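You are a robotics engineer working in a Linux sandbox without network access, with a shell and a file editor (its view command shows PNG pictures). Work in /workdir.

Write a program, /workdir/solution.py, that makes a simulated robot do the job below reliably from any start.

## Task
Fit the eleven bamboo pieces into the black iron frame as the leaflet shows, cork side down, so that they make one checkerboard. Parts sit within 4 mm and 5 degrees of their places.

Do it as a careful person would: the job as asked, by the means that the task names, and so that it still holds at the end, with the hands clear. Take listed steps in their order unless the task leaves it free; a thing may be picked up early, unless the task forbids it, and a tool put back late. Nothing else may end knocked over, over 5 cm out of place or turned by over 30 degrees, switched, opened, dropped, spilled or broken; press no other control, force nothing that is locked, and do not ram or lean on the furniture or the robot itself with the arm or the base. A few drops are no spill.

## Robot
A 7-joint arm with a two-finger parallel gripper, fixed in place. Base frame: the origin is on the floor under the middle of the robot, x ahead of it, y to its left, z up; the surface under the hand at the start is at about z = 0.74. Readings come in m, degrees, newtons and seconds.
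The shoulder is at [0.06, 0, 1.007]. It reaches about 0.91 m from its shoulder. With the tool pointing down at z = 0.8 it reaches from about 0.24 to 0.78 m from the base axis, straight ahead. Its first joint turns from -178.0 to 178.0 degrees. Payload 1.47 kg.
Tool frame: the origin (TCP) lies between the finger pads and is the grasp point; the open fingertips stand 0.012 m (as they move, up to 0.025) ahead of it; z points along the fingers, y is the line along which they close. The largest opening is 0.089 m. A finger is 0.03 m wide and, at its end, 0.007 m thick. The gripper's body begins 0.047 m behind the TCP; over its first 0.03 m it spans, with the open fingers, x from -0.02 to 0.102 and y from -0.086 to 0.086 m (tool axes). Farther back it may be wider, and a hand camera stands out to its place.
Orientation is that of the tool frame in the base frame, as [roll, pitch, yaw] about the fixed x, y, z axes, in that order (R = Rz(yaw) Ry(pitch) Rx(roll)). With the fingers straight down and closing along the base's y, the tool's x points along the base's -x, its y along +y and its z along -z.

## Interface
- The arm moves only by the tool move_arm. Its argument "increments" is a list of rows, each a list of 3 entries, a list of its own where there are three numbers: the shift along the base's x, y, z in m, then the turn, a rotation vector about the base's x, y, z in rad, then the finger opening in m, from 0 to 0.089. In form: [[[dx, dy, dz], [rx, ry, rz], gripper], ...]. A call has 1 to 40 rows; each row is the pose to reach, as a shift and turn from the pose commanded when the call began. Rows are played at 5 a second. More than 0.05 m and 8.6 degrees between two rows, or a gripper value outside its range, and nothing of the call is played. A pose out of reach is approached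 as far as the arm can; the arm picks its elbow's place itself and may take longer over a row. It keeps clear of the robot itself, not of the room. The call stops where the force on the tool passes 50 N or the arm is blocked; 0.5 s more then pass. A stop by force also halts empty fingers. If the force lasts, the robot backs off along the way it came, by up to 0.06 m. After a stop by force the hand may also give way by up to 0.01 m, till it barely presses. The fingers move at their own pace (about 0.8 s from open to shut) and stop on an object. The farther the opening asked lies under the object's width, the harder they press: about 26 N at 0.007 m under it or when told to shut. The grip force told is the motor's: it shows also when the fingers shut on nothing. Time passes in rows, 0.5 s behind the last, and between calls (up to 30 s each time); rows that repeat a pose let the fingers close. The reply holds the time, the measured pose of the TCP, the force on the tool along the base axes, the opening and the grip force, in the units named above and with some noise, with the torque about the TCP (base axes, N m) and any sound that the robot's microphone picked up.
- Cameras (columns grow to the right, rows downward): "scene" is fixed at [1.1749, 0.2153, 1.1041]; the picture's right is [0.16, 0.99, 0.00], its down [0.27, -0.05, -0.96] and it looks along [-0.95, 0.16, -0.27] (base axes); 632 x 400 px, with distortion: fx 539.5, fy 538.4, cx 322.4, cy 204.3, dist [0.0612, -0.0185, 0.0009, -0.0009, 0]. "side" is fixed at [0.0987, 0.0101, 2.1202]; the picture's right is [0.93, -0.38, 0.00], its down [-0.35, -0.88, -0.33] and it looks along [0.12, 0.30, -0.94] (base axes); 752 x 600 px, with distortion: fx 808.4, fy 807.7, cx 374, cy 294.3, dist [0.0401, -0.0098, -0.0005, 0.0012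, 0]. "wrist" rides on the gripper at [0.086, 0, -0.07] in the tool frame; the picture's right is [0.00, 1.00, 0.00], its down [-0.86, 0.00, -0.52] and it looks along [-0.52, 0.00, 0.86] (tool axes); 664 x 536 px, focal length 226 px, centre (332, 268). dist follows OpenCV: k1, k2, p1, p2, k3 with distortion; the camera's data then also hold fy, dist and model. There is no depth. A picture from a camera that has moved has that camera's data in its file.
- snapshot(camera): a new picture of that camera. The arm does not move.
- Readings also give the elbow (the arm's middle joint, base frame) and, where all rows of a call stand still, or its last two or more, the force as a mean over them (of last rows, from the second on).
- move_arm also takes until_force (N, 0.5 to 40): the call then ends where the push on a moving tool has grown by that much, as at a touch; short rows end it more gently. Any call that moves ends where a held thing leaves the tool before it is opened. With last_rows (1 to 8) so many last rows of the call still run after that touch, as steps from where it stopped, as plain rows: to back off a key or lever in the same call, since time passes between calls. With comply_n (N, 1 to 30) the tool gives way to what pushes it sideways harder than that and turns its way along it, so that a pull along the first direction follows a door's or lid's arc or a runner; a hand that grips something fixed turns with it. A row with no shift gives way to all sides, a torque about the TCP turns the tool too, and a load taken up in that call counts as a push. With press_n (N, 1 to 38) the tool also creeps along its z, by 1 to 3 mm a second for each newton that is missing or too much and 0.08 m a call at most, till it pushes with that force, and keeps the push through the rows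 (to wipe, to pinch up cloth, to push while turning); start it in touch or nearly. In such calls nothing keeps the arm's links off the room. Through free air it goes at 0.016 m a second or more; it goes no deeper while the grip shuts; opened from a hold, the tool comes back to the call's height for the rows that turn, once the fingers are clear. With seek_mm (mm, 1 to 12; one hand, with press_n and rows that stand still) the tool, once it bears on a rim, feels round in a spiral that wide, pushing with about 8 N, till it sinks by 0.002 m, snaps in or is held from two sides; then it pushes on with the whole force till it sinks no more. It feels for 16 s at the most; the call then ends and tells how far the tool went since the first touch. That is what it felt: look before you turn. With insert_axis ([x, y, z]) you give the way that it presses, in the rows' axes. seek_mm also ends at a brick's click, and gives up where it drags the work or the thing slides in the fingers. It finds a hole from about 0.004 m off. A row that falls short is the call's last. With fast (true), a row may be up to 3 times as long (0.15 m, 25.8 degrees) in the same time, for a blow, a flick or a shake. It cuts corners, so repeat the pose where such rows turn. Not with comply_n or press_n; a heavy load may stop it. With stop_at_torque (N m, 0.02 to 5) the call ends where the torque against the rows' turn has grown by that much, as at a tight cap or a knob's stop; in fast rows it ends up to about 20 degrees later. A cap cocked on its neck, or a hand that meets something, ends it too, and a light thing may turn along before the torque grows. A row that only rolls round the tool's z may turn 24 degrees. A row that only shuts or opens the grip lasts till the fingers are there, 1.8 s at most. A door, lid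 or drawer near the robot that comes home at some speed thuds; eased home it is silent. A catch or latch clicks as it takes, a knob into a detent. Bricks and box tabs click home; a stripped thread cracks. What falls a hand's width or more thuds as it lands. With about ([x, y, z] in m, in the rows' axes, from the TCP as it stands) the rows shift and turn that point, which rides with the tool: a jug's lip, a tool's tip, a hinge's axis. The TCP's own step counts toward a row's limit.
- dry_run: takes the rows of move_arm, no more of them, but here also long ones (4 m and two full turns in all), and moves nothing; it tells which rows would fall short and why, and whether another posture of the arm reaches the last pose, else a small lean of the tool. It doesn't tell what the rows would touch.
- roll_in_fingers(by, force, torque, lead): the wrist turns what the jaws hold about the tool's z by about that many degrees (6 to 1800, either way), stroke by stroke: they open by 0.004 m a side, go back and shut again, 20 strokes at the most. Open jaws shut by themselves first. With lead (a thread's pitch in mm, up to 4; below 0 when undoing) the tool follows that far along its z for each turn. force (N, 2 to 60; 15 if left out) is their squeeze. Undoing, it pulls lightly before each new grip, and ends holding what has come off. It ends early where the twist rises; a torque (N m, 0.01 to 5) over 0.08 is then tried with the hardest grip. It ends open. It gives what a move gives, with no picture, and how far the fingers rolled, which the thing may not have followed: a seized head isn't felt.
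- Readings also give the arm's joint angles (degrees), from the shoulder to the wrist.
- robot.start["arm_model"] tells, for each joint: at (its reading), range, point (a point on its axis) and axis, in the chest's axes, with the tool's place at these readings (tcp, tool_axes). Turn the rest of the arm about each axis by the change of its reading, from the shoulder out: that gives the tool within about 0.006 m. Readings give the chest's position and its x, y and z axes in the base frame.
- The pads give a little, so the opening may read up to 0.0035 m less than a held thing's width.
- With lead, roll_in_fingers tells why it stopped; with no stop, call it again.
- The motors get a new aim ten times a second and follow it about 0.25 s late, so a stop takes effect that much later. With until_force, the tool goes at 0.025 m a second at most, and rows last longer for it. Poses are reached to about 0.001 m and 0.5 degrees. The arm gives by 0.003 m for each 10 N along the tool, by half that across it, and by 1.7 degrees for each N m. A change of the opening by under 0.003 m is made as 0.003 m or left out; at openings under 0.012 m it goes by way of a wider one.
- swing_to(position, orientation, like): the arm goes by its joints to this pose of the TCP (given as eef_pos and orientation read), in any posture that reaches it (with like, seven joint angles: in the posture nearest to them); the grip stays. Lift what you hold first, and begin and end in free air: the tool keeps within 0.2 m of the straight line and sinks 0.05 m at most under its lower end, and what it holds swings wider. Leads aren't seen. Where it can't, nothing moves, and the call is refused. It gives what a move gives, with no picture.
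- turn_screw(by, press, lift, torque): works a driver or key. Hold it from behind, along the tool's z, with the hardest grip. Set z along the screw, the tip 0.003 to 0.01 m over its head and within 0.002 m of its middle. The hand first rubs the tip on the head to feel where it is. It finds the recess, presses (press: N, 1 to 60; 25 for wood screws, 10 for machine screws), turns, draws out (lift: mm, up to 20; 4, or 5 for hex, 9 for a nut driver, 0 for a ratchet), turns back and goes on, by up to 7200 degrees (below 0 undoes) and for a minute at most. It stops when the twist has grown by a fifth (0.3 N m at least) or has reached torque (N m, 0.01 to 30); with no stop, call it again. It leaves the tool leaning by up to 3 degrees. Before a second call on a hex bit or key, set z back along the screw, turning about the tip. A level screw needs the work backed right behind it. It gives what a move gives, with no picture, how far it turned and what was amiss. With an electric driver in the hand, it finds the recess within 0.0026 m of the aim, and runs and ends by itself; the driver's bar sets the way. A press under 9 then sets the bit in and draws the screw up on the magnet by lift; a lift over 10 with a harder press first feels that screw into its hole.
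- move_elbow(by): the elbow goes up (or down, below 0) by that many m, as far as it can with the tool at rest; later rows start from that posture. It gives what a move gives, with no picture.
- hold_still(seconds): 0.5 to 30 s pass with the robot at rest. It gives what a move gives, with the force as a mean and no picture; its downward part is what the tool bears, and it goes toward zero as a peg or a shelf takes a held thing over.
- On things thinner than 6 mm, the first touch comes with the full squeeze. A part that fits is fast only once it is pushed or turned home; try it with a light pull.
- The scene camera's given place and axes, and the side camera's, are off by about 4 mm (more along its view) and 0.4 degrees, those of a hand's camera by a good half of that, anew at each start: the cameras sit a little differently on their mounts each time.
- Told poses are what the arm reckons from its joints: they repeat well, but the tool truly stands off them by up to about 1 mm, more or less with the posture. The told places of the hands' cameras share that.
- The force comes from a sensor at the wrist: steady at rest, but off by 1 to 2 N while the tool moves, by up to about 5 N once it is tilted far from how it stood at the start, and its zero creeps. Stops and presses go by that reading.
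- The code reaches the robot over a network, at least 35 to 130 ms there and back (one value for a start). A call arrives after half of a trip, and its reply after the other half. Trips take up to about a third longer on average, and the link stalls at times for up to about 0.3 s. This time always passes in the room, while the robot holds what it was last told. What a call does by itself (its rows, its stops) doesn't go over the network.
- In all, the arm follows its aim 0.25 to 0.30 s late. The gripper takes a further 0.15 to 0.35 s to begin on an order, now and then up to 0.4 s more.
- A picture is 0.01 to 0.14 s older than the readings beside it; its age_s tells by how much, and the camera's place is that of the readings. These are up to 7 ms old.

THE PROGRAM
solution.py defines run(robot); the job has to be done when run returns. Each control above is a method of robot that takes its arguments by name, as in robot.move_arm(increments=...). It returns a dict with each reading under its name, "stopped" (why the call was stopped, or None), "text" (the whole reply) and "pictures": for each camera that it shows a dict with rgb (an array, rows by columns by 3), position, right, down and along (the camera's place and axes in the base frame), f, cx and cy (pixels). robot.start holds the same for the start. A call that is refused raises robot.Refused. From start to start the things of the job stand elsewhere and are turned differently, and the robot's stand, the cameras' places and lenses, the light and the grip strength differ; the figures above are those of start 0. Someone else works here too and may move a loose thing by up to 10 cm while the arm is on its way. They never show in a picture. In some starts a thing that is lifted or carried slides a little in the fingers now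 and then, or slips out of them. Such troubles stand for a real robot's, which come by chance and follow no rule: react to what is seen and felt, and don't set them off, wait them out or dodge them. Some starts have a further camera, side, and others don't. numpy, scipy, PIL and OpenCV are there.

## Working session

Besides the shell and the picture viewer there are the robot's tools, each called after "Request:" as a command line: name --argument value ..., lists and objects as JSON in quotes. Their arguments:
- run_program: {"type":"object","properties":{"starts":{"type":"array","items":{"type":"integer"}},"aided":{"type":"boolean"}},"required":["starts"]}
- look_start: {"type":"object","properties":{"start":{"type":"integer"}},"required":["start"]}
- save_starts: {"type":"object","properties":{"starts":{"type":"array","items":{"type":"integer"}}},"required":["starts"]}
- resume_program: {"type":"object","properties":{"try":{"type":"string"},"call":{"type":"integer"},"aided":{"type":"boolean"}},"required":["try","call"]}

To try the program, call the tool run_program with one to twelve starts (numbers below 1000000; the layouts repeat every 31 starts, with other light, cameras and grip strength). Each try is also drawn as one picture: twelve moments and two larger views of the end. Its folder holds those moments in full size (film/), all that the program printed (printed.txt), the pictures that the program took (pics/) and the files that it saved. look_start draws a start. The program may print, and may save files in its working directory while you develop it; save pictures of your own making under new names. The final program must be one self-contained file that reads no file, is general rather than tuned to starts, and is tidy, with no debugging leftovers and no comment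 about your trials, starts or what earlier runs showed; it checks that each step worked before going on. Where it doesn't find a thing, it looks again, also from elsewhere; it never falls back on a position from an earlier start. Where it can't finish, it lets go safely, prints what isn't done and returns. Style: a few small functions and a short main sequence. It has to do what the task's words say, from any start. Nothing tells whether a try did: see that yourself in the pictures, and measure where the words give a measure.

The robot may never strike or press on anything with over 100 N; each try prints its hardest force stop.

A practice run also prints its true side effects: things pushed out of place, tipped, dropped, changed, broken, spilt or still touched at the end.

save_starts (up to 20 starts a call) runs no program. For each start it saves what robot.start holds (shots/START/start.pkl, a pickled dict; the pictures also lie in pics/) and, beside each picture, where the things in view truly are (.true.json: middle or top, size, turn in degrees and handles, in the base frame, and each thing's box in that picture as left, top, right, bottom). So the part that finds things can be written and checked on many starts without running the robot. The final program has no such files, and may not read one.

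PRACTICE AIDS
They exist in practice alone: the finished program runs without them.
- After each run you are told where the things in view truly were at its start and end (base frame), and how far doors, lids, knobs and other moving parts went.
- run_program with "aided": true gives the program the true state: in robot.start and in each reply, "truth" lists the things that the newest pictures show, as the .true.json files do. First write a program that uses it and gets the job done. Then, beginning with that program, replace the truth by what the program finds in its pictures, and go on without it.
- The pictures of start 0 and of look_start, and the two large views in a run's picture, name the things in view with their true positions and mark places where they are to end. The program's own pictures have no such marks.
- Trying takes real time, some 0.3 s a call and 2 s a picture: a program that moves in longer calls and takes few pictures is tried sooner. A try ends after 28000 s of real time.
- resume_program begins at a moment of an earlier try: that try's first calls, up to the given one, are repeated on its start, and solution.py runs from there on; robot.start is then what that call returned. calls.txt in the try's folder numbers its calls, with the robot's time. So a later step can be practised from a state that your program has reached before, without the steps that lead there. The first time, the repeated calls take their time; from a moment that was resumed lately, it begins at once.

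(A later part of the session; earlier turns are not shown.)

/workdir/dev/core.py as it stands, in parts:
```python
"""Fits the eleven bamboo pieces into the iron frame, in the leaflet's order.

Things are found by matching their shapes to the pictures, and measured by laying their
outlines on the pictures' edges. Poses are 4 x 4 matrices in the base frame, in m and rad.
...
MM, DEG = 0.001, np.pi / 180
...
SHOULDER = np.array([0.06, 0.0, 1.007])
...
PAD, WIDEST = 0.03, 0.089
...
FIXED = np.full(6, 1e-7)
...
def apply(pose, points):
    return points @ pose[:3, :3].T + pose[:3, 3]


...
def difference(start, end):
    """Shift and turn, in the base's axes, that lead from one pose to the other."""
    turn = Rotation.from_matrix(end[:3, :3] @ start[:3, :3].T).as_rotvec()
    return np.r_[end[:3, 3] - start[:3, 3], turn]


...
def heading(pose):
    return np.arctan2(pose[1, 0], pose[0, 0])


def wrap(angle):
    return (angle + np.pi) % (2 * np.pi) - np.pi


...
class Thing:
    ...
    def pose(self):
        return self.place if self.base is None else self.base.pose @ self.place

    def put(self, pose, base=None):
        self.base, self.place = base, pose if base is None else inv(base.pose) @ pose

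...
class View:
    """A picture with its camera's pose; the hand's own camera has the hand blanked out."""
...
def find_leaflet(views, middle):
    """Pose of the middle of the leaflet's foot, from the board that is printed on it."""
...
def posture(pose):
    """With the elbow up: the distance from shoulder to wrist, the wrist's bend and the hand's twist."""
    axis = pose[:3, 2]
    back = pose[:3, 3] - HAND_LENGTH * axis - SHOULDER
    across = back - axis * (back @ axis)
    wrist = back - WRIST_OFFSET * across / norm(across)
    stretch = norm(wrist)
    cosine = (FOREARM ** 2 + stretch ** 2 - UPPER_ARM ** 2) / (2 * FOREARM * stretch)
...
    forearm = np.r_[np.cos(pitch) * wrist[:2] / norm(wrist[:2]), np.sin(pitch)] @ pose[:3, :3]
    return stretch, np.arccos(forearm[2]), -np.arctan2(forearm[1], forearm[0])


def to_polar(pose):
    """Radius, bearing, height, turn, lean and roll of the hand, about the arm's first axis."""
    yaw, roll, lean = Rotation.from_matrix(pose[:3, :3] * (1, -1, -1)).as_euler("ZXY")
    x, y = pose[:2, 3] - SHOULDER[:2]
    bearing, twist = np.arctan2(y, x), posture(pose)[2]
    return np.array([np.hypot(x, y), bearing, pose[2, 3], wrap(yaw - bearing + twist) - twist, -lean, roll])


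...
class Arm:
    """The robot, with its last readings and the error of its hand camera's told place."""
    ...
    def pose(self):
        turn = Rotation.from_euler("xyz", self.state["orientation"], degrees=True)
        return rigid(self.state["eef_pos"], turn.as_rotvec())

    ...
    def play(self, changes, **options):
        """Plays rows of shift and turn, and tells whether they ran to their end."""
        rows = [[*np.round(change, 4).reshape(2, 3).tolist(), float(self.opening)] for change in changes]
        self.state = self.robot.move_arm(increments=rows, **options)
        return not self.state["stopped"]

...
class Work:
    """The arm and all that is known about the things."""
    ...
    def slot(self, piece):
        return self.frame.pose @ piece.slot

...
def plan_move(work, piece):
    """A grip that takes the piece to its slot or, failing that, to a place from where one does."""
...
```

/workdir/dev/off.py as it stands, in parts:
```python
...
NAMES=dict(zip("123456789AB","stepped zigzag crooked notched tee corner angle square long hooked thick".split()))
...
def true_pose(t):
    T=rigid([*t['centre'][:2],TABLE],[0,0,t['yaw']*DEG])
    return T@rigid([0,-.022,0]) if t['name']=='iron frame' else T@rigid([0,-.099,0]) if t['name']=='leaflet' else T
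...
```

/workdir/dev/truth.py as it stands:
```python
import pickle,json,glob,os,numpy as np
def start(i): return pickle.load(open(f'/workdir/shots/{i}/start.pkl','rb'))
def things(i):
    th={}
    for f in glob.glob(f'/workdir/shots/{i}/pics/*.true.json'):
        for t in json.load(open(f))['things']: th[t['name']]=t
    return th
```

```bash
cd /workdir/dev; wc -l core.py; python - <<'E'
s=open('core.py').read()
s=s.replace("UPPER_ARM, FOREARM, WRIST_OFFSET, HAND_LENGTH = 0.2977, 0.3512, 0.076, 0.247","UPPER_ARM, FOREARM, FOREARM_KINK, WRIST_OFFSET, HAND_LENGTH = 0.2977, 0.3512, 12.75 * DEG, 0.076, 0.247")
s=s.replace("np.arccos(np.clip(cosine, -1, 1))\n","np.arccos(np.clip(cosine, -1, 1)) - FOREARM_KINK\n")
open('core.py','w').write(s)
E
cat > trailer.py <<'E'


# ======== practice diagnostics ========
import pickle as _pickle, time as _time, traceback as _tb, copy as _copy
_NAMES = "stepped zigzag crooked notched tee corner angle square long hooked thick".split()
_log = open("log.txt", "w")
_S = dict(n=0, work=None, truth={}, pic=0)
def L(*a):
    print(*a, file=_log); _log.flush()
def _mm(d): return "[%s | %s]" % (" ".join("%.2f" % v for v in np.array(d[:3]) / MM), " ".join("%.2f" % v for v in np.array(d[3:]) / DEG))
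def _tname(t): return "iron frame" if t.name == "frame" else _NAMES[int(t.name.split()[1]) - 1] + " bamboo piece"
def _terr(t):
    tr = _S["truth"].get(_tname(t))
    if tr is None or t.place is None: return ""
    c = apply(t.pose, np.array([0, .022, .009]) if t.name == "frame" else np.array([0, 0, .01]))
    return "vs truth %s yaw %.1f tilt %s" % (np.round((c - tr["centre"]) / MM, 1), wrap(2 * (heading(t.pose) - tr["yaw"] * DEG)) / 2 / DEG, tr.get("tilt"))
class _Robot:
    def __init__(s, r): s._r = r; s.start = r.start; s.Refused = r.Refused; s._take(r.start)
    def _take(s, o):
        for t in o.get("truth") or []: _S["truth"][t["name"]] = t
    def __getattr__(s, name):
        f = getattr(s._r, name)
        def call(**k):
            _S["n"] += 1
            try: o = f(**k)
            except Exception as e:
                L("  #%d %s REFUSED %s" % (_S["n"], name, e)); raise
            s._take(o)
            if name == "snapshot": _S["pic"] = _S["n"]; L("  #%d snapshot" % _S["n"])
            elif "eef_pos" in o:
                L("  #%d %s n%d %s t%.0f pos %s ori %s g%.1f/%.0f F%s J%s %s" % (_S["n"], name[:4], len(k.get("increments", [])), {a: b for a, b in k.items() if a in ("until_force", "press_n", "seek_mm", "comply_n")} or "", o["t"], o["eef_pos"], o["orientation"], o["grip_width"] / MM, o["grip_force"], o["wrist_force"], np.round(o["joint angles"]).astype(int).tolist(), o["stopped"] or ""))
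            return o
        return call
def _wrap(name, before=None, after=None):
    f = globals()[name]
    def g(*a, **k):
        c = before(*a, **k) if before else None
        try: r = f(*a, **k)
        except Setback as e:
            L("!", name, "setback:", e); raise
        if after: after(r, c, *a, **k)
        return r
    globals()[name] = g
def _state():
    w = _S["work"]
    return dict(arm=w.arm.pose, width=w.arm.state["grip_width"], mount=w.arm.mount_error, leaflet=w.leaflet, truth=dict(_S["truth"]),
                things={t.name: (None if t.place is None else t.pose, "arm" if t.base is w.arm else "frame" if t.base is w.frame else None) for t in [w.frame] + w.pieces})
_look = Arm.look
def _look2(self):
    v = _look(self); _S.setdefault("looks", {})[_S["pic"]] = _state(); _pickle.dump(_S["looks"], open("looks.pkl", "wb")); return v
Arm.look = _look2
_winit = Work.__init__
def _winit2(self, robot): _winit(self, robot); _S["work"] = self
Work.__init__ = _winit2
def _ref_after(r, c, views, play, *a, **k):
    for t, p in play.items():
        if p is not FIXED and t.place is not None:
            w = _S["work"]; rel = ""
            if t.base is w.frame: rel = "slot " + _mm(difference(t.slot, t.place))
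            L("    refine %s %.2f moved %s %s %s" % (t.name, r[t], _mm(difference(c[t], t.pose)), rel, _terr(t)))
_wrap("refine", lambda views, play, *a, **k: {t: t.pose for t in play}, _ref_after)
_wrap("match", None, lambda r, c, views, thing, poses, span, grain: (thing.name == "frame" or _S.get("surveyed")) and r[1] > .5 and L("    match %s %.2f %s" % (thing.name, r[1], np.round(r[0][:3, 3], 3))))
def _sv(r, c, work):
    _S["surveyed"] = True
    L("survey mount", _mm(difference(np.eye(4), work.arm.mount_error)), "leaflet", None if work.leaflet is None else np.round([*work.leaflet[:2, 3], heading(work.leaflet) / DEG], 3), "missing", [p.name for p in work.pieces if p.place is None])
_wrap("survey", None, _sv)
def _pl(r, c, work, piece):
    q = to_polar(piece.pose @ r.grip.pose); q2 = to_polar((work.slot(piece) if r.goal is None else r.goal) @ r.grip.pose)
    f = lambda q: "r%.2f az%.0f turn%.0f lean%.0f" % (q[0], *(q[[1, 3, 4]] / DEG))
    L("== plan %s cost %.1f width %.0f grip %s: %s -> %s %s (%.1fs)" % (piece.name, r.cost, r.grip.width / MM, np.round(r.grip.pose[:3, 3] / MM), f(q), f(q2), "SLOT" if r.goal is None else "STAGE", _time.process_time() - c))
_wrap("plan_move", lambda *a: _time.process_time(), _pl)
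for _n in ("take", "insert", "set_down", "measure_piece", "measure_frame"):
    if _n in globals(): _wrap(_n, lambda *a, _n=_n, **k: L(" >", _n))
_run = run
def run(robot):
    try: _run(_Robot(robot))
    except Exception:
        L(_tb.format_exc()); print("CRASH", _tb.format_exc()[-300:])
    w = _S["work"]
    print("calls", _S["n"], "seated", len(w.seated), "cpu %.0f" % _time.process_time())
E
cat > mk.sh <<'E'
#!/bin/sh
cd /workdir/dev; cat core.py "$@" > ../solution.py; python -m py_compile ../solution.py && echo built
E
chmod +x mk.sh; ./mk.sh trailer.py
cat > t11.py <<'E'
from off import *
import truth
for i in map(int,sys.argv[1:]):
    s=truth.start(i); th=truth.things(i); w=Work(types.SimpleNamespace(start=s))
    w.frame.put(true_pose(th['iron frame']))
    for p,k in zip(w.pieces,NAMES): p.put(true_pose(th[NAMES[k]+' bamboo piece']))
    w.leaflet=find_leaflet([View(p) for n,p in s['pictures'].items() if n!='wrist'],w.frame.pose[:2,3])
    w.table_points=[t.pose[:2,3] for t in w.things()]; out=[]; t0=time.time()
    for p in w.pieces:
        for k in range(3):
            try: pl=plan_move(w,p)
            except Setback as e: out.append('FAIL'); p.put(w.slot(p),w.frame); break
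            q=to_polar(p.pose@pl.grip.pose); out.append('%s%.0f/%.0f/%.1f'%('' if pl.goal is None else 'S',pl.grip.width/MM,q[4]/DEG,pl.cost))
            if pl.goal is None: p.put(w.slot(p),w.frame); break
            p.put(pl.goal)
    print(i,'L' if w.leaflet is not None else '-','%.0fs'%(time.time()-t0),' '.join(out))
E
python t11.py 0 1 9 12 15 20
```

```text
854 core.py
built
0 L 14s 42/-0/-0.2 20/-0/0.7 62/-0/0.0 42/-0/0.5 20/-0/0.5 42/0/-0.1 62/-0/0.4 42/-0/1.0 21/0/0.6 20/-0/1.1 20/8/3.1
1 L 11s 42/-0/-0.3 20/-0/1.0 62/-0/-0.1 42/-0/0.5 20/-0/0.5 42/-0/0.2 62/0/0.5 42/-0/0.9 20/-0/0.6 20/-0/1.2 62/-0/1.5
9 L 12s S20/45/5.6 42/-0/-0.5 20/-0/0.8 62/8/0.4 S42/25/7.4 42/24/3.0 20/-0/0.9 42/0/-0.2 62/-16/1.6 42/0/0.8 20/-0/0.5 20/-0/1.1 42/-0/1.0
12 L 18s 42/-0/-0.5 42/-0/0.6 62/-0/0.1 42/-0/0.5 20/-0/0.5 42/-0/-0.1 FAIL 42/16/3.0 20/0/0.5 20/-0/1.2 42/-0/0.8
15 L 10s 42/8/0.9 42/-0/0.6 62/-0/0.1 S62/55/7.1 42/-8/1.3 62/-8/2.3 42/8/0.5 20/24/5.8 42/8/1.4 21/-0/0.9 62/8/2.7 FAIL
20 L 16s 42/24/2.5 42/-0/0.6 62/0/-0.1 42/-0/0.5 20/-0/0.5 42/-0/-0.2 20/-0/1.3 42/-0/0.8 21/8/1.7 20/-0/1.1 FAIL
```

```bash
cd /workdir/dev; cat core.py | sed -n 1,450p
```

```text
"""Fits the eleven bamboo pieces into the iron frame, in the leaflet's order.

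Things are found by matching their shapes to the pictures, and measured by laying their
outlines on the pictures' edges. Poses are 4 x 4 matrices in the base frame, in m and rad.
"""
from collections import namedtuple
from dataclasses import dataclass
from itertools import product

import cv2
import numpy as np
from numpy.linalg import inv, norm
from scipy import fft
from scipy.spatial.transform import Rotation

MM, DEG = 0.001, np.pi / 180

# The leaflet's board, with the handle at the top and a dark cell at the top left.
LAYOUT = ("12233444",
          "11223454",
          "61723355",
          "66788A5B",
          "77788ABB",
          "9999AABB")
TABLE = 0.74
PITCH, HEIGHT, INSET, BEVEL = 21 * MM, 20 * MM, 0.25 * MM, 1.2 * MM
FLOOR, RIM, CORNER = 8 * MM, 15.2 * MM, 6 * MM
POCKET, OUTSIDE = np.array([84.6, 63.6]) * MM, np.array([95.4, 74.4]) * MM
LEAFLET_CELL, LEAFLET_SLOPE, LEAFLET_HALF_WIDTH, LEAFLET_TOP = 33 * MM, 60 * DEG, 0.21, 0.265

SHOULDER = np.array([0.06, 0.0, 1.007])
UPPER_ARM, FOREARM, FOREARM_KINK, WRIST_OFFSET, HAND_LENGTH = 0.2977, 0.3512, 12.75 * DEG, 0.076, 0.247
PAD, WIDEST = 0.03, 0.089
HOVER, CARRY, RELEASE = 0.045, 0.035, 0.008
HAND_CORNERS = np.array([(x, side * y, z) for side in (-1, 1) for x, y, z in (
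    (0.104, 0.03, -0.045), (0.11, 0.03, -0.1), (0.025, 0.086, -0.045), (-0.025, 0.086, -0.045),
    (-0.04, 0.06, -0.075), (0.05, 0.05, -0.3), (-0.05, 0.05, -0.3))])

# Tones of blocks; they also number the layers of a picture's evidence.
SEEN, LIGHT, DARK, IRON, WOOD = range(5)

# How far (x, y, z, and turns about them) a measurement may expect a thing to be off.
FIXED = np.full(6, 1e-7)
LYING = np.array([5 * MM, 5 * MM, 1e-7, 1e-7, 1e-7, 4 * DEG])
NEARBY = np.array([5 * MM, 5 * MM, 0.7 * MM, 0.1 * DEG, 0.1 * DEG, 4 * DEG])
SEATED = np.array([0.5 * MM, 0.5 * MM, 1e-7, 1e-7, 1e-7, 0.7 * DEG])
HELD = np.array([2 * MM, 2 * MM, 1 * MM, 1 * DEG, 1 * DEG, 2 * DEG])
FREE = np.array([5 * MM] * 3 + [6 * DEG] * 3)
MOUNT = np.array([3 * MM] * 3 + [0.3 * DEG] * 3)


class Setback(Exception):
    """A step did not work out, and has to be begun anew."""


# ---------------------------------------------------------------- geometry

def rigid(shift=(0, 0, 0), turn=(0, 0, 0)):
    pose = np.eye(4)
    pose[:3, :3], pose[:3, 3] = Rotation.from_rotvec(turn).as_matrix(), shift
    return pose


def apply(pose, points):
    return points @ pose[:3, :3].T + pose[:3, 3]


def raised(pose, by):
    return rigid((0, 0, by)) @ pose


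def difference(start, end):
    """Shift and turn, in the base's axes, that lead from one pose to the other."""
    turn = Rotation.from_matrix(end[:3, :3] @ start[:3, :3].T).as_rotvec()
    return np.r_[end[:3, 3] - start[:3, 3], turn]


def nudged(pose, change):
    moved = rigid(turn=change[3:]) @ pose
    moved[:3, 3] = pose[:3, 3] + change[:3]
    return moved


def heading(pose):
    return np.arctan2(pose[1, 0], pose[0, 0])


def wrap(angle):
    return (angle + np.pi) % (2 * np.pi) - np.pi


def box(low, high):
    return np.array(list(product(*zip(low, high))))


# ---------------------------------------------------------------- the things

@dataclass(eq=False)
class Thing:
    """Convex blocks to look for, boxes to keep clear of, and a place on a base that may move."""
    name: str
    blocks: list
    tones: list
    boxes: np.ndarray
    slot: np.ndarray = None
    base: object = None
    place: np.ndarray = None

    @property
    def pose(self):
        return self.place if self.base is None else self.base.pose @ self.place

    def put(self, pose, base=None):
        self.base, self.place = base, pose if base is None else inv(base.pose) @ pose

    def distance(self, points):
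        """How far each of the points is outside the thing."""
        local = apply(inv(self.pose), points)[:, None]
        return np.maximum(self.boxes[:, 0] - local, local - self.boxes[:, 1]).max(2).min(1)


def make_piece(mark):
    cells = [(x, -y) for y, row in enumerate(LAYOUT) for x, cell in enumerate(row) if cell == mark]
    middle = (np.min(cells, 0) + np.max(cells, 0)) / 2
    blocks, boxes = [], []
    for x, y in cells:
        bare = np.array([[(x + side, y) not in cells, (x, y + side) not in cells] for side in (-1, 1)])
        inward = bare * [[1], [-1]]
        sides = ((x, y) - middle + [[-0.5], [0.5]]) * PITCH + inward * INSET
        top = box(*np.c_[sides + inward * BEVEL, (0, HEIGHT)])[1::2]
        blocks.append(np.vstack([box(*np.c_[sides, (0, HEIGHT - BEVEL)]), top]))
        boxes.append(np.c_[sides, (0, HEIGHT)])
    tones = [LIGHT if (x + y) % 2 else DARK for x, y in cells]
    slot = rigid((*(middle - (3.5, -2.5)) * PITCH, FLOOR))
    return Thing(f"piece {int(mark, 16)}", blocks, tones, np.array(boxes), slot)


def make_frame():
    arc = np.array([(quarter * 90 + step * 30) * DEG for quarter in range(4) for step in range(4)])
    centres = np.repeat([[1, 1], [-1, 1], [-1, -1], [1, -1]], 4, axis=0) * (OUTSIDE - CORNER)
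    ring = centres + CORNER * np.c_[np.cos(arc), np.sin(arc)]
    slab = np.array([(x, y, z) for x, y in ring for z in (0, RIM)])
    bends = [box((x - 4, y - 4, 8), (x + 4, y + 4, 16)) * MM
             for x, y in ((-27, 76), (-22, 103), (-13, 110), (13, 110), (22, 103), (27, 76))]
    handle = [np.vstack(ends) for ends in zip(bends, bends[1:])]
    (x, y), (u, v) = OUTSIDE, POCKET
    boxes = [[(-x, -y, 0), (x, y, FLOOR)], [(-0.032, y, 0), (0.032, 0.116, RIM + 2 * MM)],
             [(-x, -y, 0), (-u, y, RIM)], [(u, -y, 0), (x, y, RIM)],
             [(-x, -y, 0), (x, -v, RIM)], [(-x, v, 0), (x, y, RIM)]]
    return Thing("frame", [slab] + handle, [IRON] * 6, np.array(boxes))


def leaflet_distance(leaflet, points, half_width=LEAFLET_HALF_WIDTH):
    """How far the points are from the leaflet, whose pose is that of the middle of its foot."""
    x, y, z = apply(inv(leaflet), points).T
    front = z * np.cos(LEAFLET_SLOPE) - y * np.sin(LEAFLET_SLOPE)
    return np.max([front, abs(x) - half_width, z - LEAFLET_TOP], axis=0)


def fingertip(opening):
    """How far the fingertips stand ahead of the TCP."""
    return np.interp(opening, (0, 0.02, 0.041, 0.062, 0.089), (0.0243, 0.0251, 0.0239, 0.0206, 0.012))


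def finger_blocks(opening):
    tip, half = fingertip(opening), opening / 2
    pad = box((-0.016, half - MM, tip - 0.03), (0.016, half + 0.009, tip + MM))
    knuckle = box((-0.018, half - MM, tip - 0.06), (0.018, half + 0.019, tip - 0.033))
    root = box((-0.02, 0.7 * half + 0.005, -0.06), (0.016, 0.4 * half + 0.052, -0.045))
    return [np.vstack(ends) * (1, side, 1) for ends in ((pad, knuckle), (knuckle, root)) for side in (-1, 1)]


# ---------------------------------------------------------------- pictures

def fill(image, points, value):
    cv2.fillConvexPoly(image, cv2.convexHull(np.round(points * 16).astype(np.int32)), value, shift=4)


def peek(image, points):
    columns, rows = np.round(points).astype(int).T
    return image[rows.clip(0, image.shape[0] - 1), columns.clip(0, image.shape[1] - 1)]


def evidence(rgb, seen):
    """Per pixel, from 0 to 1: seen, light cell, dark cell, far darker than the table, any cell."""
    level = np.log(cv2.GaussianBlur(rgb, (0, 0), 0.8) + 3)
    pixels = level[seen][::7]
    whiteness = pixels.min(1)
    level -= np.median(pixels[whiteness >= np.percentile(whiteness, 80)], axis=0)
    warm, red = level[..., 0] - level[..., 2], level[..., 0] - level[..., 1]
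    wood = np.clip(0.5 + (red + 0.04 * warm - 0.11) / 0.06, 0, 1)
    light = np.clip(0.5 + (0.228 * warm - red + 0.076) / 0.05, 0, 1)
    dim = np.maximum(np.clip((-level.min(2) - 0.6) / 0.5, 0, 1), wood)
    return [np.float32(layer * seen) for layer in (1, wood * light, wood * (1 - light), dim, wood)]


class View:
    """A picture with its camera's pose; the hand's own camera has the hand blanked out."""

    def __init__(self, picture, arm=None):
        self.rgb = np.float32(picture["rgb"])
        self.focal, self.centre = picture["f"], np.array([picture["cx"], picture["cy"]]) - 0.5
        self.told = self.pose = np.eye(4)
        self.told[:3] = np.column_stack([picture[key] for key in ("right", "down", "along", "position")])
        seen = np.ones(self.rgb.shape[:2], np.uint8)
        if arm:
            self.pose = self.told @ arm.mount_error
            for block in finger_blocks(arm.state["grip_width"]):
                fill(seen, self.project(apply(arm.pose, block)), 0)
            seen[int(self.project(apply(arm.pose, np.array([0.021, 0, -0.045])))[1]):] = 0
        self.layers = evidence(self.rgb, seen > 0)

    def project(self, points):
        local = (points - self.pose[:3, 3]) @ self.pose[:3, :3]
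        pixels = self.centre + self.focal * local[..., :2] / np.maximum(local[..., 2:], 1e-4)
        return pixels.clip(-9999, 9999)

    def from_above(self, middle, half, grain):
        """The layers of evidence, laid on a level grid round a point."""
        ticks = np.arange(-half, half + 1) * grain
        points = np.dstack(np.meshgrid(ticks, ticks, [0])) + middle
        pixels = np.float32(self.project(points))
        return [cv2.remap(layer, pixels, None, cv2.INTER_LINEAR) for layer in self.layers]


def overlap(layer, masks):
    """The layer's sum under each mask, for every shift that keeps the mask inside it."""
    size, shifts = (fft.next_fast_len(len(layer)),) * 2, len(layer) - masks.shape[1] + 1
    spectrum = fft.rfft2(layer, size) * fft.rfft2(np.float32(masks), size).conj()
    return fft.irfft2(spectrum, size)[:, :shifts, :shifts]


def stamps(thing, poses, eye, middle, grain, border):
    """For each pose, the thing's tones as they look from the eye, cast on the level of middle."""
    blocks = [np.array([apply(pose, block) for pose in poses]) for block in thing.blocks]
    cast = [(eye - middle + (block - eye) * (middle[2] - eye[2]) / (block[..., 2:] - eye[2]))[..., :2] / grain
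            for block in blocks]
    cast = [points - 0.35 * np.sign(points - points.mean(1, keepdims=True)) for points in cast]
    half = int(min(max(abs(points).max() for points in cast), 0.25 / grain)) + border + 1
    tones = np.zeros((len(poses), 2 * half + 1, 2 * half + 1), np.uint8)
    far_to_near = np.argsort([-norm(block.mean(1) - eye, axis=1) for block in blocks], axis=0).T
    for n, order in enumerate(far_to_near):
        for k in order:
            fill(tones[n], cast[k][n] + half, thing.tones[k])
    return tones


def match(views, thing, poses, span, grain):
    """The best of the poses, shifted by up to span, and how well it explains the pictures (0 to 1)."""
    middle = poses[0][:3, 3] + (0, 0, 0.012)
    margin, border = int(span / grain), round(0.008 / grain)
    any_tone, weight = (IRON, 3) if IRON in thing.tones else (WOOD, 1)
    hits = np.zeros((len(poses), 2 * margin + 1, 2 * margin + 1), np.float32)
    area = hits + (PITCH / grain) ** 2 / 2
    for view in views:
        tones = stamps(thing, poses, view.pose[:3, 3], middle, grain, border)
        layers = view.from_above(middle, tones.shape[1] // 2 + margin, grain)
        around = np.array([cv2.dilate(stamp, None, iterations=border) > 0 for stamp in tones]) & (tones == 0)
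        hits += sum(overlap(layers[tone], tones == tone) for tone in set(thing.tones))
        area += overlap(layers[SEEN], tones > 0) + weight * overlap(layers[any_tone], around)
    share = hits / area
    n, row, column = np.unravel_index(share.argmax(), share.shape)
    return rigid(((column - margin) * grain, (row - margin) * grain, 0)) @ poses[n], share.max()


def spun(pose, by=np.pi, step=7.5 * DEG):
    """The pose turned about the vertical in steps, up to an angle either way."""
    return [nudged(pose, (0, 0, 0, 0, 0, angle)) for angle in np.arange(-by, by + 1e-6, step)]


def stack(view, things):
    """The things' blocks before the camera, in the order in which they cover one another."""
    def cover(block):
        middle = block[1].mean(0)
        return block[2] != IRON, round((middle[2] - TABLE) / HEIGHT - 0.7), -norm(middle - view.pose[:3, 3])
    blocks = [(n, apply(thing.pose, block), tone) for n, thing in enumerate(things)
              for block, tone in zip(thing.blocks, thing.tones)]
    return sorted((block for block in blocks if apply(inv(view.pose), block[1])[:, 2].min() > 0.01), key=cover)


def outline(view, things):
    """Points on the visible edges between tones, with their outward normals, things and tones."""
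    blocks = stack(view, things)
    ranks = np.zeros(view.rgb.shape[:2], np.uint8)
    rows = [np.zeros((0, 8))]
    for rank, (owner, corners, tone) in enumerate(blocks, 1):
        pixels = view.project(corners)
        fill(ranks, pixels, rank)
        hull = cv2.convexHull(np.float32(pixels), returnPoints=False)[:, 0]
        for a, b in zip(hull, np.roll(hull, -1)):
            length = norm(pixels[b] - pixels[a])
            if length > 9 and (tone != IRON or len(corners) > 16):
                shares = np.linspace(3 / length, 1 - 3 / length, min(int(length / 5), 60) + 2)[1:-1, None]
                normal = (pixels[b] - pixels[a])[::-1] * (1, -1) / length
                points = corners[a] + shares * (corners[b] - corners[a])
                rows.append(np.c_[points, np.tile((*normal, rank, owner, tone), (len(points), 1))])
    rows = np.vstack(rows)
    points, normals, (rank, owner, tone) = rows[:, :3], rows[:, 3:5], rows[:, 5:].astype(int).T
    ranks[view.layers[SEEN] == 0] = ranks[:3] = ranks[:, :3] = ranks[:, -3:] = 255
    inside, outside, beyond = (peek(ranks, view.project(points) + step * normals) for step in (-2.5, 2, 4))
    tones = np.array([0] + [block[2] for block in blocks] + [0] * 255)
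    low = points[:, 2] - np.array([thing.pose[2, 3] for thing in things])[owner] < 8 * MM
    keep = (inside == rank) & (outside < rank) & (outside == beyond) & (tones[outside] != tone)
    keep &= ~low | (tone == IRON)
    return points[keep], normals[keep], owner[keep], tone[keep], np.where(low, 0.1, 1)[keep]


def edge_offsets(view, pixels, normals, reach):
    """How far along each normal the nearest clear step in colour lies, and how clear it is."""
    across = np.arange(-reach - 2.5, reach + 2.6, 0.5)
    lines = pixels[:, None] + across[:, None] * normals[:, None]
    along = (normals[:, ::-1] * (1, -1))[:, None]
    colour = np.mean([cv2.remap(view.rgb, np.float32(lines + step * along), None, cv2.INTER_LINEAR)
                      for step in range(-2, 3)], axis=0)

    def slope(values):
        return values[:, 4:] - values[:, :-4] + 2 * (values[:, 3:-1] - values[:, 1:-3])
    steep = norm(slope(colour ** 2.1), axis=2)
    before, here, after = steep[:, :-2], steep[:, 1:-1], steep[:, 2:]
    contrast = norm(slope(colour) / (colour[:, 2:-2] + 10), axis=2)[:, 1:-1]
    merit = contrast * (here >= before) * (here > after) / (1 + (across[3:-3] / reach) ** 2)
    offsets = across[3:-3] + 0.25 * (before - after) / np.minimum(before - 2 * here + after, -1e-6)
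    best = np.arange(len(pixels)), merit.argmax(1)
    return np.where(merit[best] > 0, offsets[best], reach), np.minimum(merit[best], 1)


def edge_equations(view, things, reach):
    """Offsets of the edges from the outlines, and how they change as things and camera move."""
    points, normals, owner, tone, trust = outline(view, things)
    if not len(points):
        return None
    pixels = view.project(points)
    offsets, clear = edge_offsets(view, pixels, normals, reach)
    pull = np.stack([((view.project(points + step) - pixels) * normals).sum(1) for step in np.eye(3) * 1e-5], 1) * 1e5
    rates = np.zeros((len(points), len(things) + 1, 6))
    for n, thing in enumerate(things):
        moves = np.array([other is thing or other.base is thing for other in things])[owner]
        rates[moves, n] = np.c_[pull, np.cross(points - thing.pose[:3, 3], pull)][moves]
    axes = view.pose[:3, :3]
    rates[:, -1] = -np.c_[pull @ axes, np.cross(points - view.pose[:3, 3], pull) @ axes]
    filled = (tone == IRON) | (peek(view.layers[WOOD], pixels - 2.5 * normals) > 0.3)
    return rates.reshape(len(points), -1), offsets, trust * clear ** 2, owner, filled & (clear > 0.3)


def refine(views, play, camera_play=FIXED, reaches=(6, 4, 2, 1.5)):
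    """Moves the things, within their play, till their outlines lie on the edges in the pictures.

    Returns for each thing the share of its outline that does so.
    """
    things = list(play)
    stiffness = np.concatenate([*play.values(), camera_play]) ** -2.0
    moved = np.zeros(len(stiffness))
    for reach in reaches:
        equations = [found for view in views if (found := edge_equations(view, things, reach))]
        if not equations:
            return dict.fromkeys(things, 0.0)
        rates, offsets, trust, owner, plausible = map(np.concatenate, zip(*equations))
        step = np.zeros(len(stiffness))
        for scale in reach * np.array([1, 0.5, 0.3, 0.2]):
            weights = trust / (1 + ((offsets - rates @ step) / scale) ** 2)
            step = np.linalg.solve((rates.T * weights) @ rates + np.diag(stiffness),
                                   rates.T @ (weights * offsets) - stiffness * moved)
        moved += step
        for thing, change in sorted(zip(things, step.reshape(-1, 6)), key=lambda pair: pair[0].base is None):
            thing.put(nudged(thing.pose, change), thing.base)
        for view in views:
            view.pose = view.pose @ rigid(step[-6:-3], step[-3:])
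    on_edge = plausible & (abs(offsets - rates @ step) < 0.8)
    return {thing: on_edge[owner == n].sum() / (np.sum(owner == n) + 3) for n, thing in enumerate(things)}


def find_frame(views, frame, middle, span):
    pose, _ = match(views, frame, spun(rigid((*middle, TABLE))), span, 5 * MM)
    return match(views, frame, spun(pose, 6 * DEG, 1.5 * DEG), 8 * MM, 2 * MM)


def wood_spots(views, middle, span):
    """Places where the pictures show a piece-sized patch of wood."""
    grain = 4 * MM
    half = int(span / grain)
    layers = np.sum([view.from_above((*middle, TABLE + HEIGHT / 2), half, grain) for view in views], axis=0)
    wood = layers[WOOD] / (layers[SEEN] + 0.05)
    patch = cv2.GaussianBlur(wood, (0, 0), 0.018 / grain)
    peaks = (patch == cv2.dilate(patch, None, iterations=6)) & (patch > 0.25) & (cv2.blur(wood, (41, 41)) < 0.5)
    return (np.argwhere(peaks)[:, ::-1] - half) * grain + middle


def find_pieces(views, pieces, spots):
    """Puts the pieces on the spots that suit them best, and returns those that got a place."""
    offers = []
    for spot in spots:
        def hindrance(view):
            return norm(view.pose[:2, 3] - spot) - view.from_above((*spot, TABLE), 5, 0.01)[SEEN].mean()
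        clearest = sorted(views, key=hindrance)[:2]
        for piece in pieces:
            pose, share = match(clearest[:1], piece, spun(rigid((*spot, TABLE)), step=10 * DEG), 0.02, 2.5 * MM)
            if share > 0.55:
                offers.append((*match(clearest, piece, spun(pose, 6 * DEG, 3 * DEG), 5 * MM, 1.5 * MM), piece))
    found = []
    for pose, share, piece in sorted(offers, key=lambda offer: -offer[1]):
        middles = apply(pose, piece.boxes.mean(1))
        if share > 0.6 and piece not in found and all(other.distance(middles).min() > 0 for other in found):
            piece.put(pose)
            found.append(piece)
    return found


def find_leaflet(views, middle):
    """Pose of the middle of the leaflet's foot, from the board that is printed on it."""
    grain, half, rim = 6 * MM, 85, 40
    slant = 0.027 + (5.5 - np.arange(6)) * LEAFLET_CELL
    across = (np.arange(8) - 5) * LEAFLET_CELL
    contrasts = [sum(layers[LIGHT] - layers[DARK] for layers in (
        view.from_above((*middle, TABLE + up * np.sin(LEAFLET_SLOPE)), half + rim, grain) for view in views))
        for up in slant]
    contrasts = [cv2.GaussianBlur(contrast, (0, 0), 1.5) for contrast in contrasts]
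    best, leaflet = 0, None
    for turned in spun(np.eye(4), step=2 * DEG):
        score = 0
        for row, column in product(range(6), range(8)):
            cell = apply(turned, np.array([across[column], slant[row] * np.cos(LEAFLET_SLOPE), 0]))
            x, y = np.round(cell[:2] / grain).astype(int) + rim
            score += contrasts[row][y:y + 2 * half + 1, x:x + 2 * half + 1] * (1 if (row + column) % 2 else -1)
        if score.max() > best:
            best, (row, column) = score.max(), np.unravel_index(score.argmax(), score.shape)
            leaflet = rigid((*(middle + (np.array([column, row]) - half) * grain), TABLE)) @ turned
    return leaflet if best > 20 else None


# ---------------------------------------------------------------- the arm

def hand_pose(position, yaw, lean=0.0, roll=0.0):
    """Fingers down, the camera on the side of yaw, the fingertips tilted toward that side by lean."""
    return rigid(position, Rotation.from_euler("ZXY", (yaw, np.pi + roll, lean)).as_rotvec())


def posture(pose):
    """With the elbow up: the distance from shoulder to wrist, the wrist's bend and the hand's twist."""
    axis = pose[:3, 2]
    back = pose[:3, 3] - HAND_LENGTH * axis - SHOULDER
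    across = back - axis * (back @ axis)
    wrist = back - WRIST_OFFSET * across / norm(across)
    stretch = norm(wrist)
    cosine = (FOREARM ** 2 + stretch ** 2 - UPPER_ARM ** 2) / (2 * FOREARM * stretch)
    pitch = np.arcsin(wrist[2] / stretch) - np.arccos(np.clip(cosine, -1, 1)) - FOREARM_KINK
    forearm = np.r_[np.cos(pitch) * wrist[:2] / norm(wrist[:2]), np.sin(pitch)] @ pose[:3, :3]
    return stretch, np.arccos(forearm[2]), -np.arctan2(forearm[1], forearm[0])


def to_polar(pose):
```

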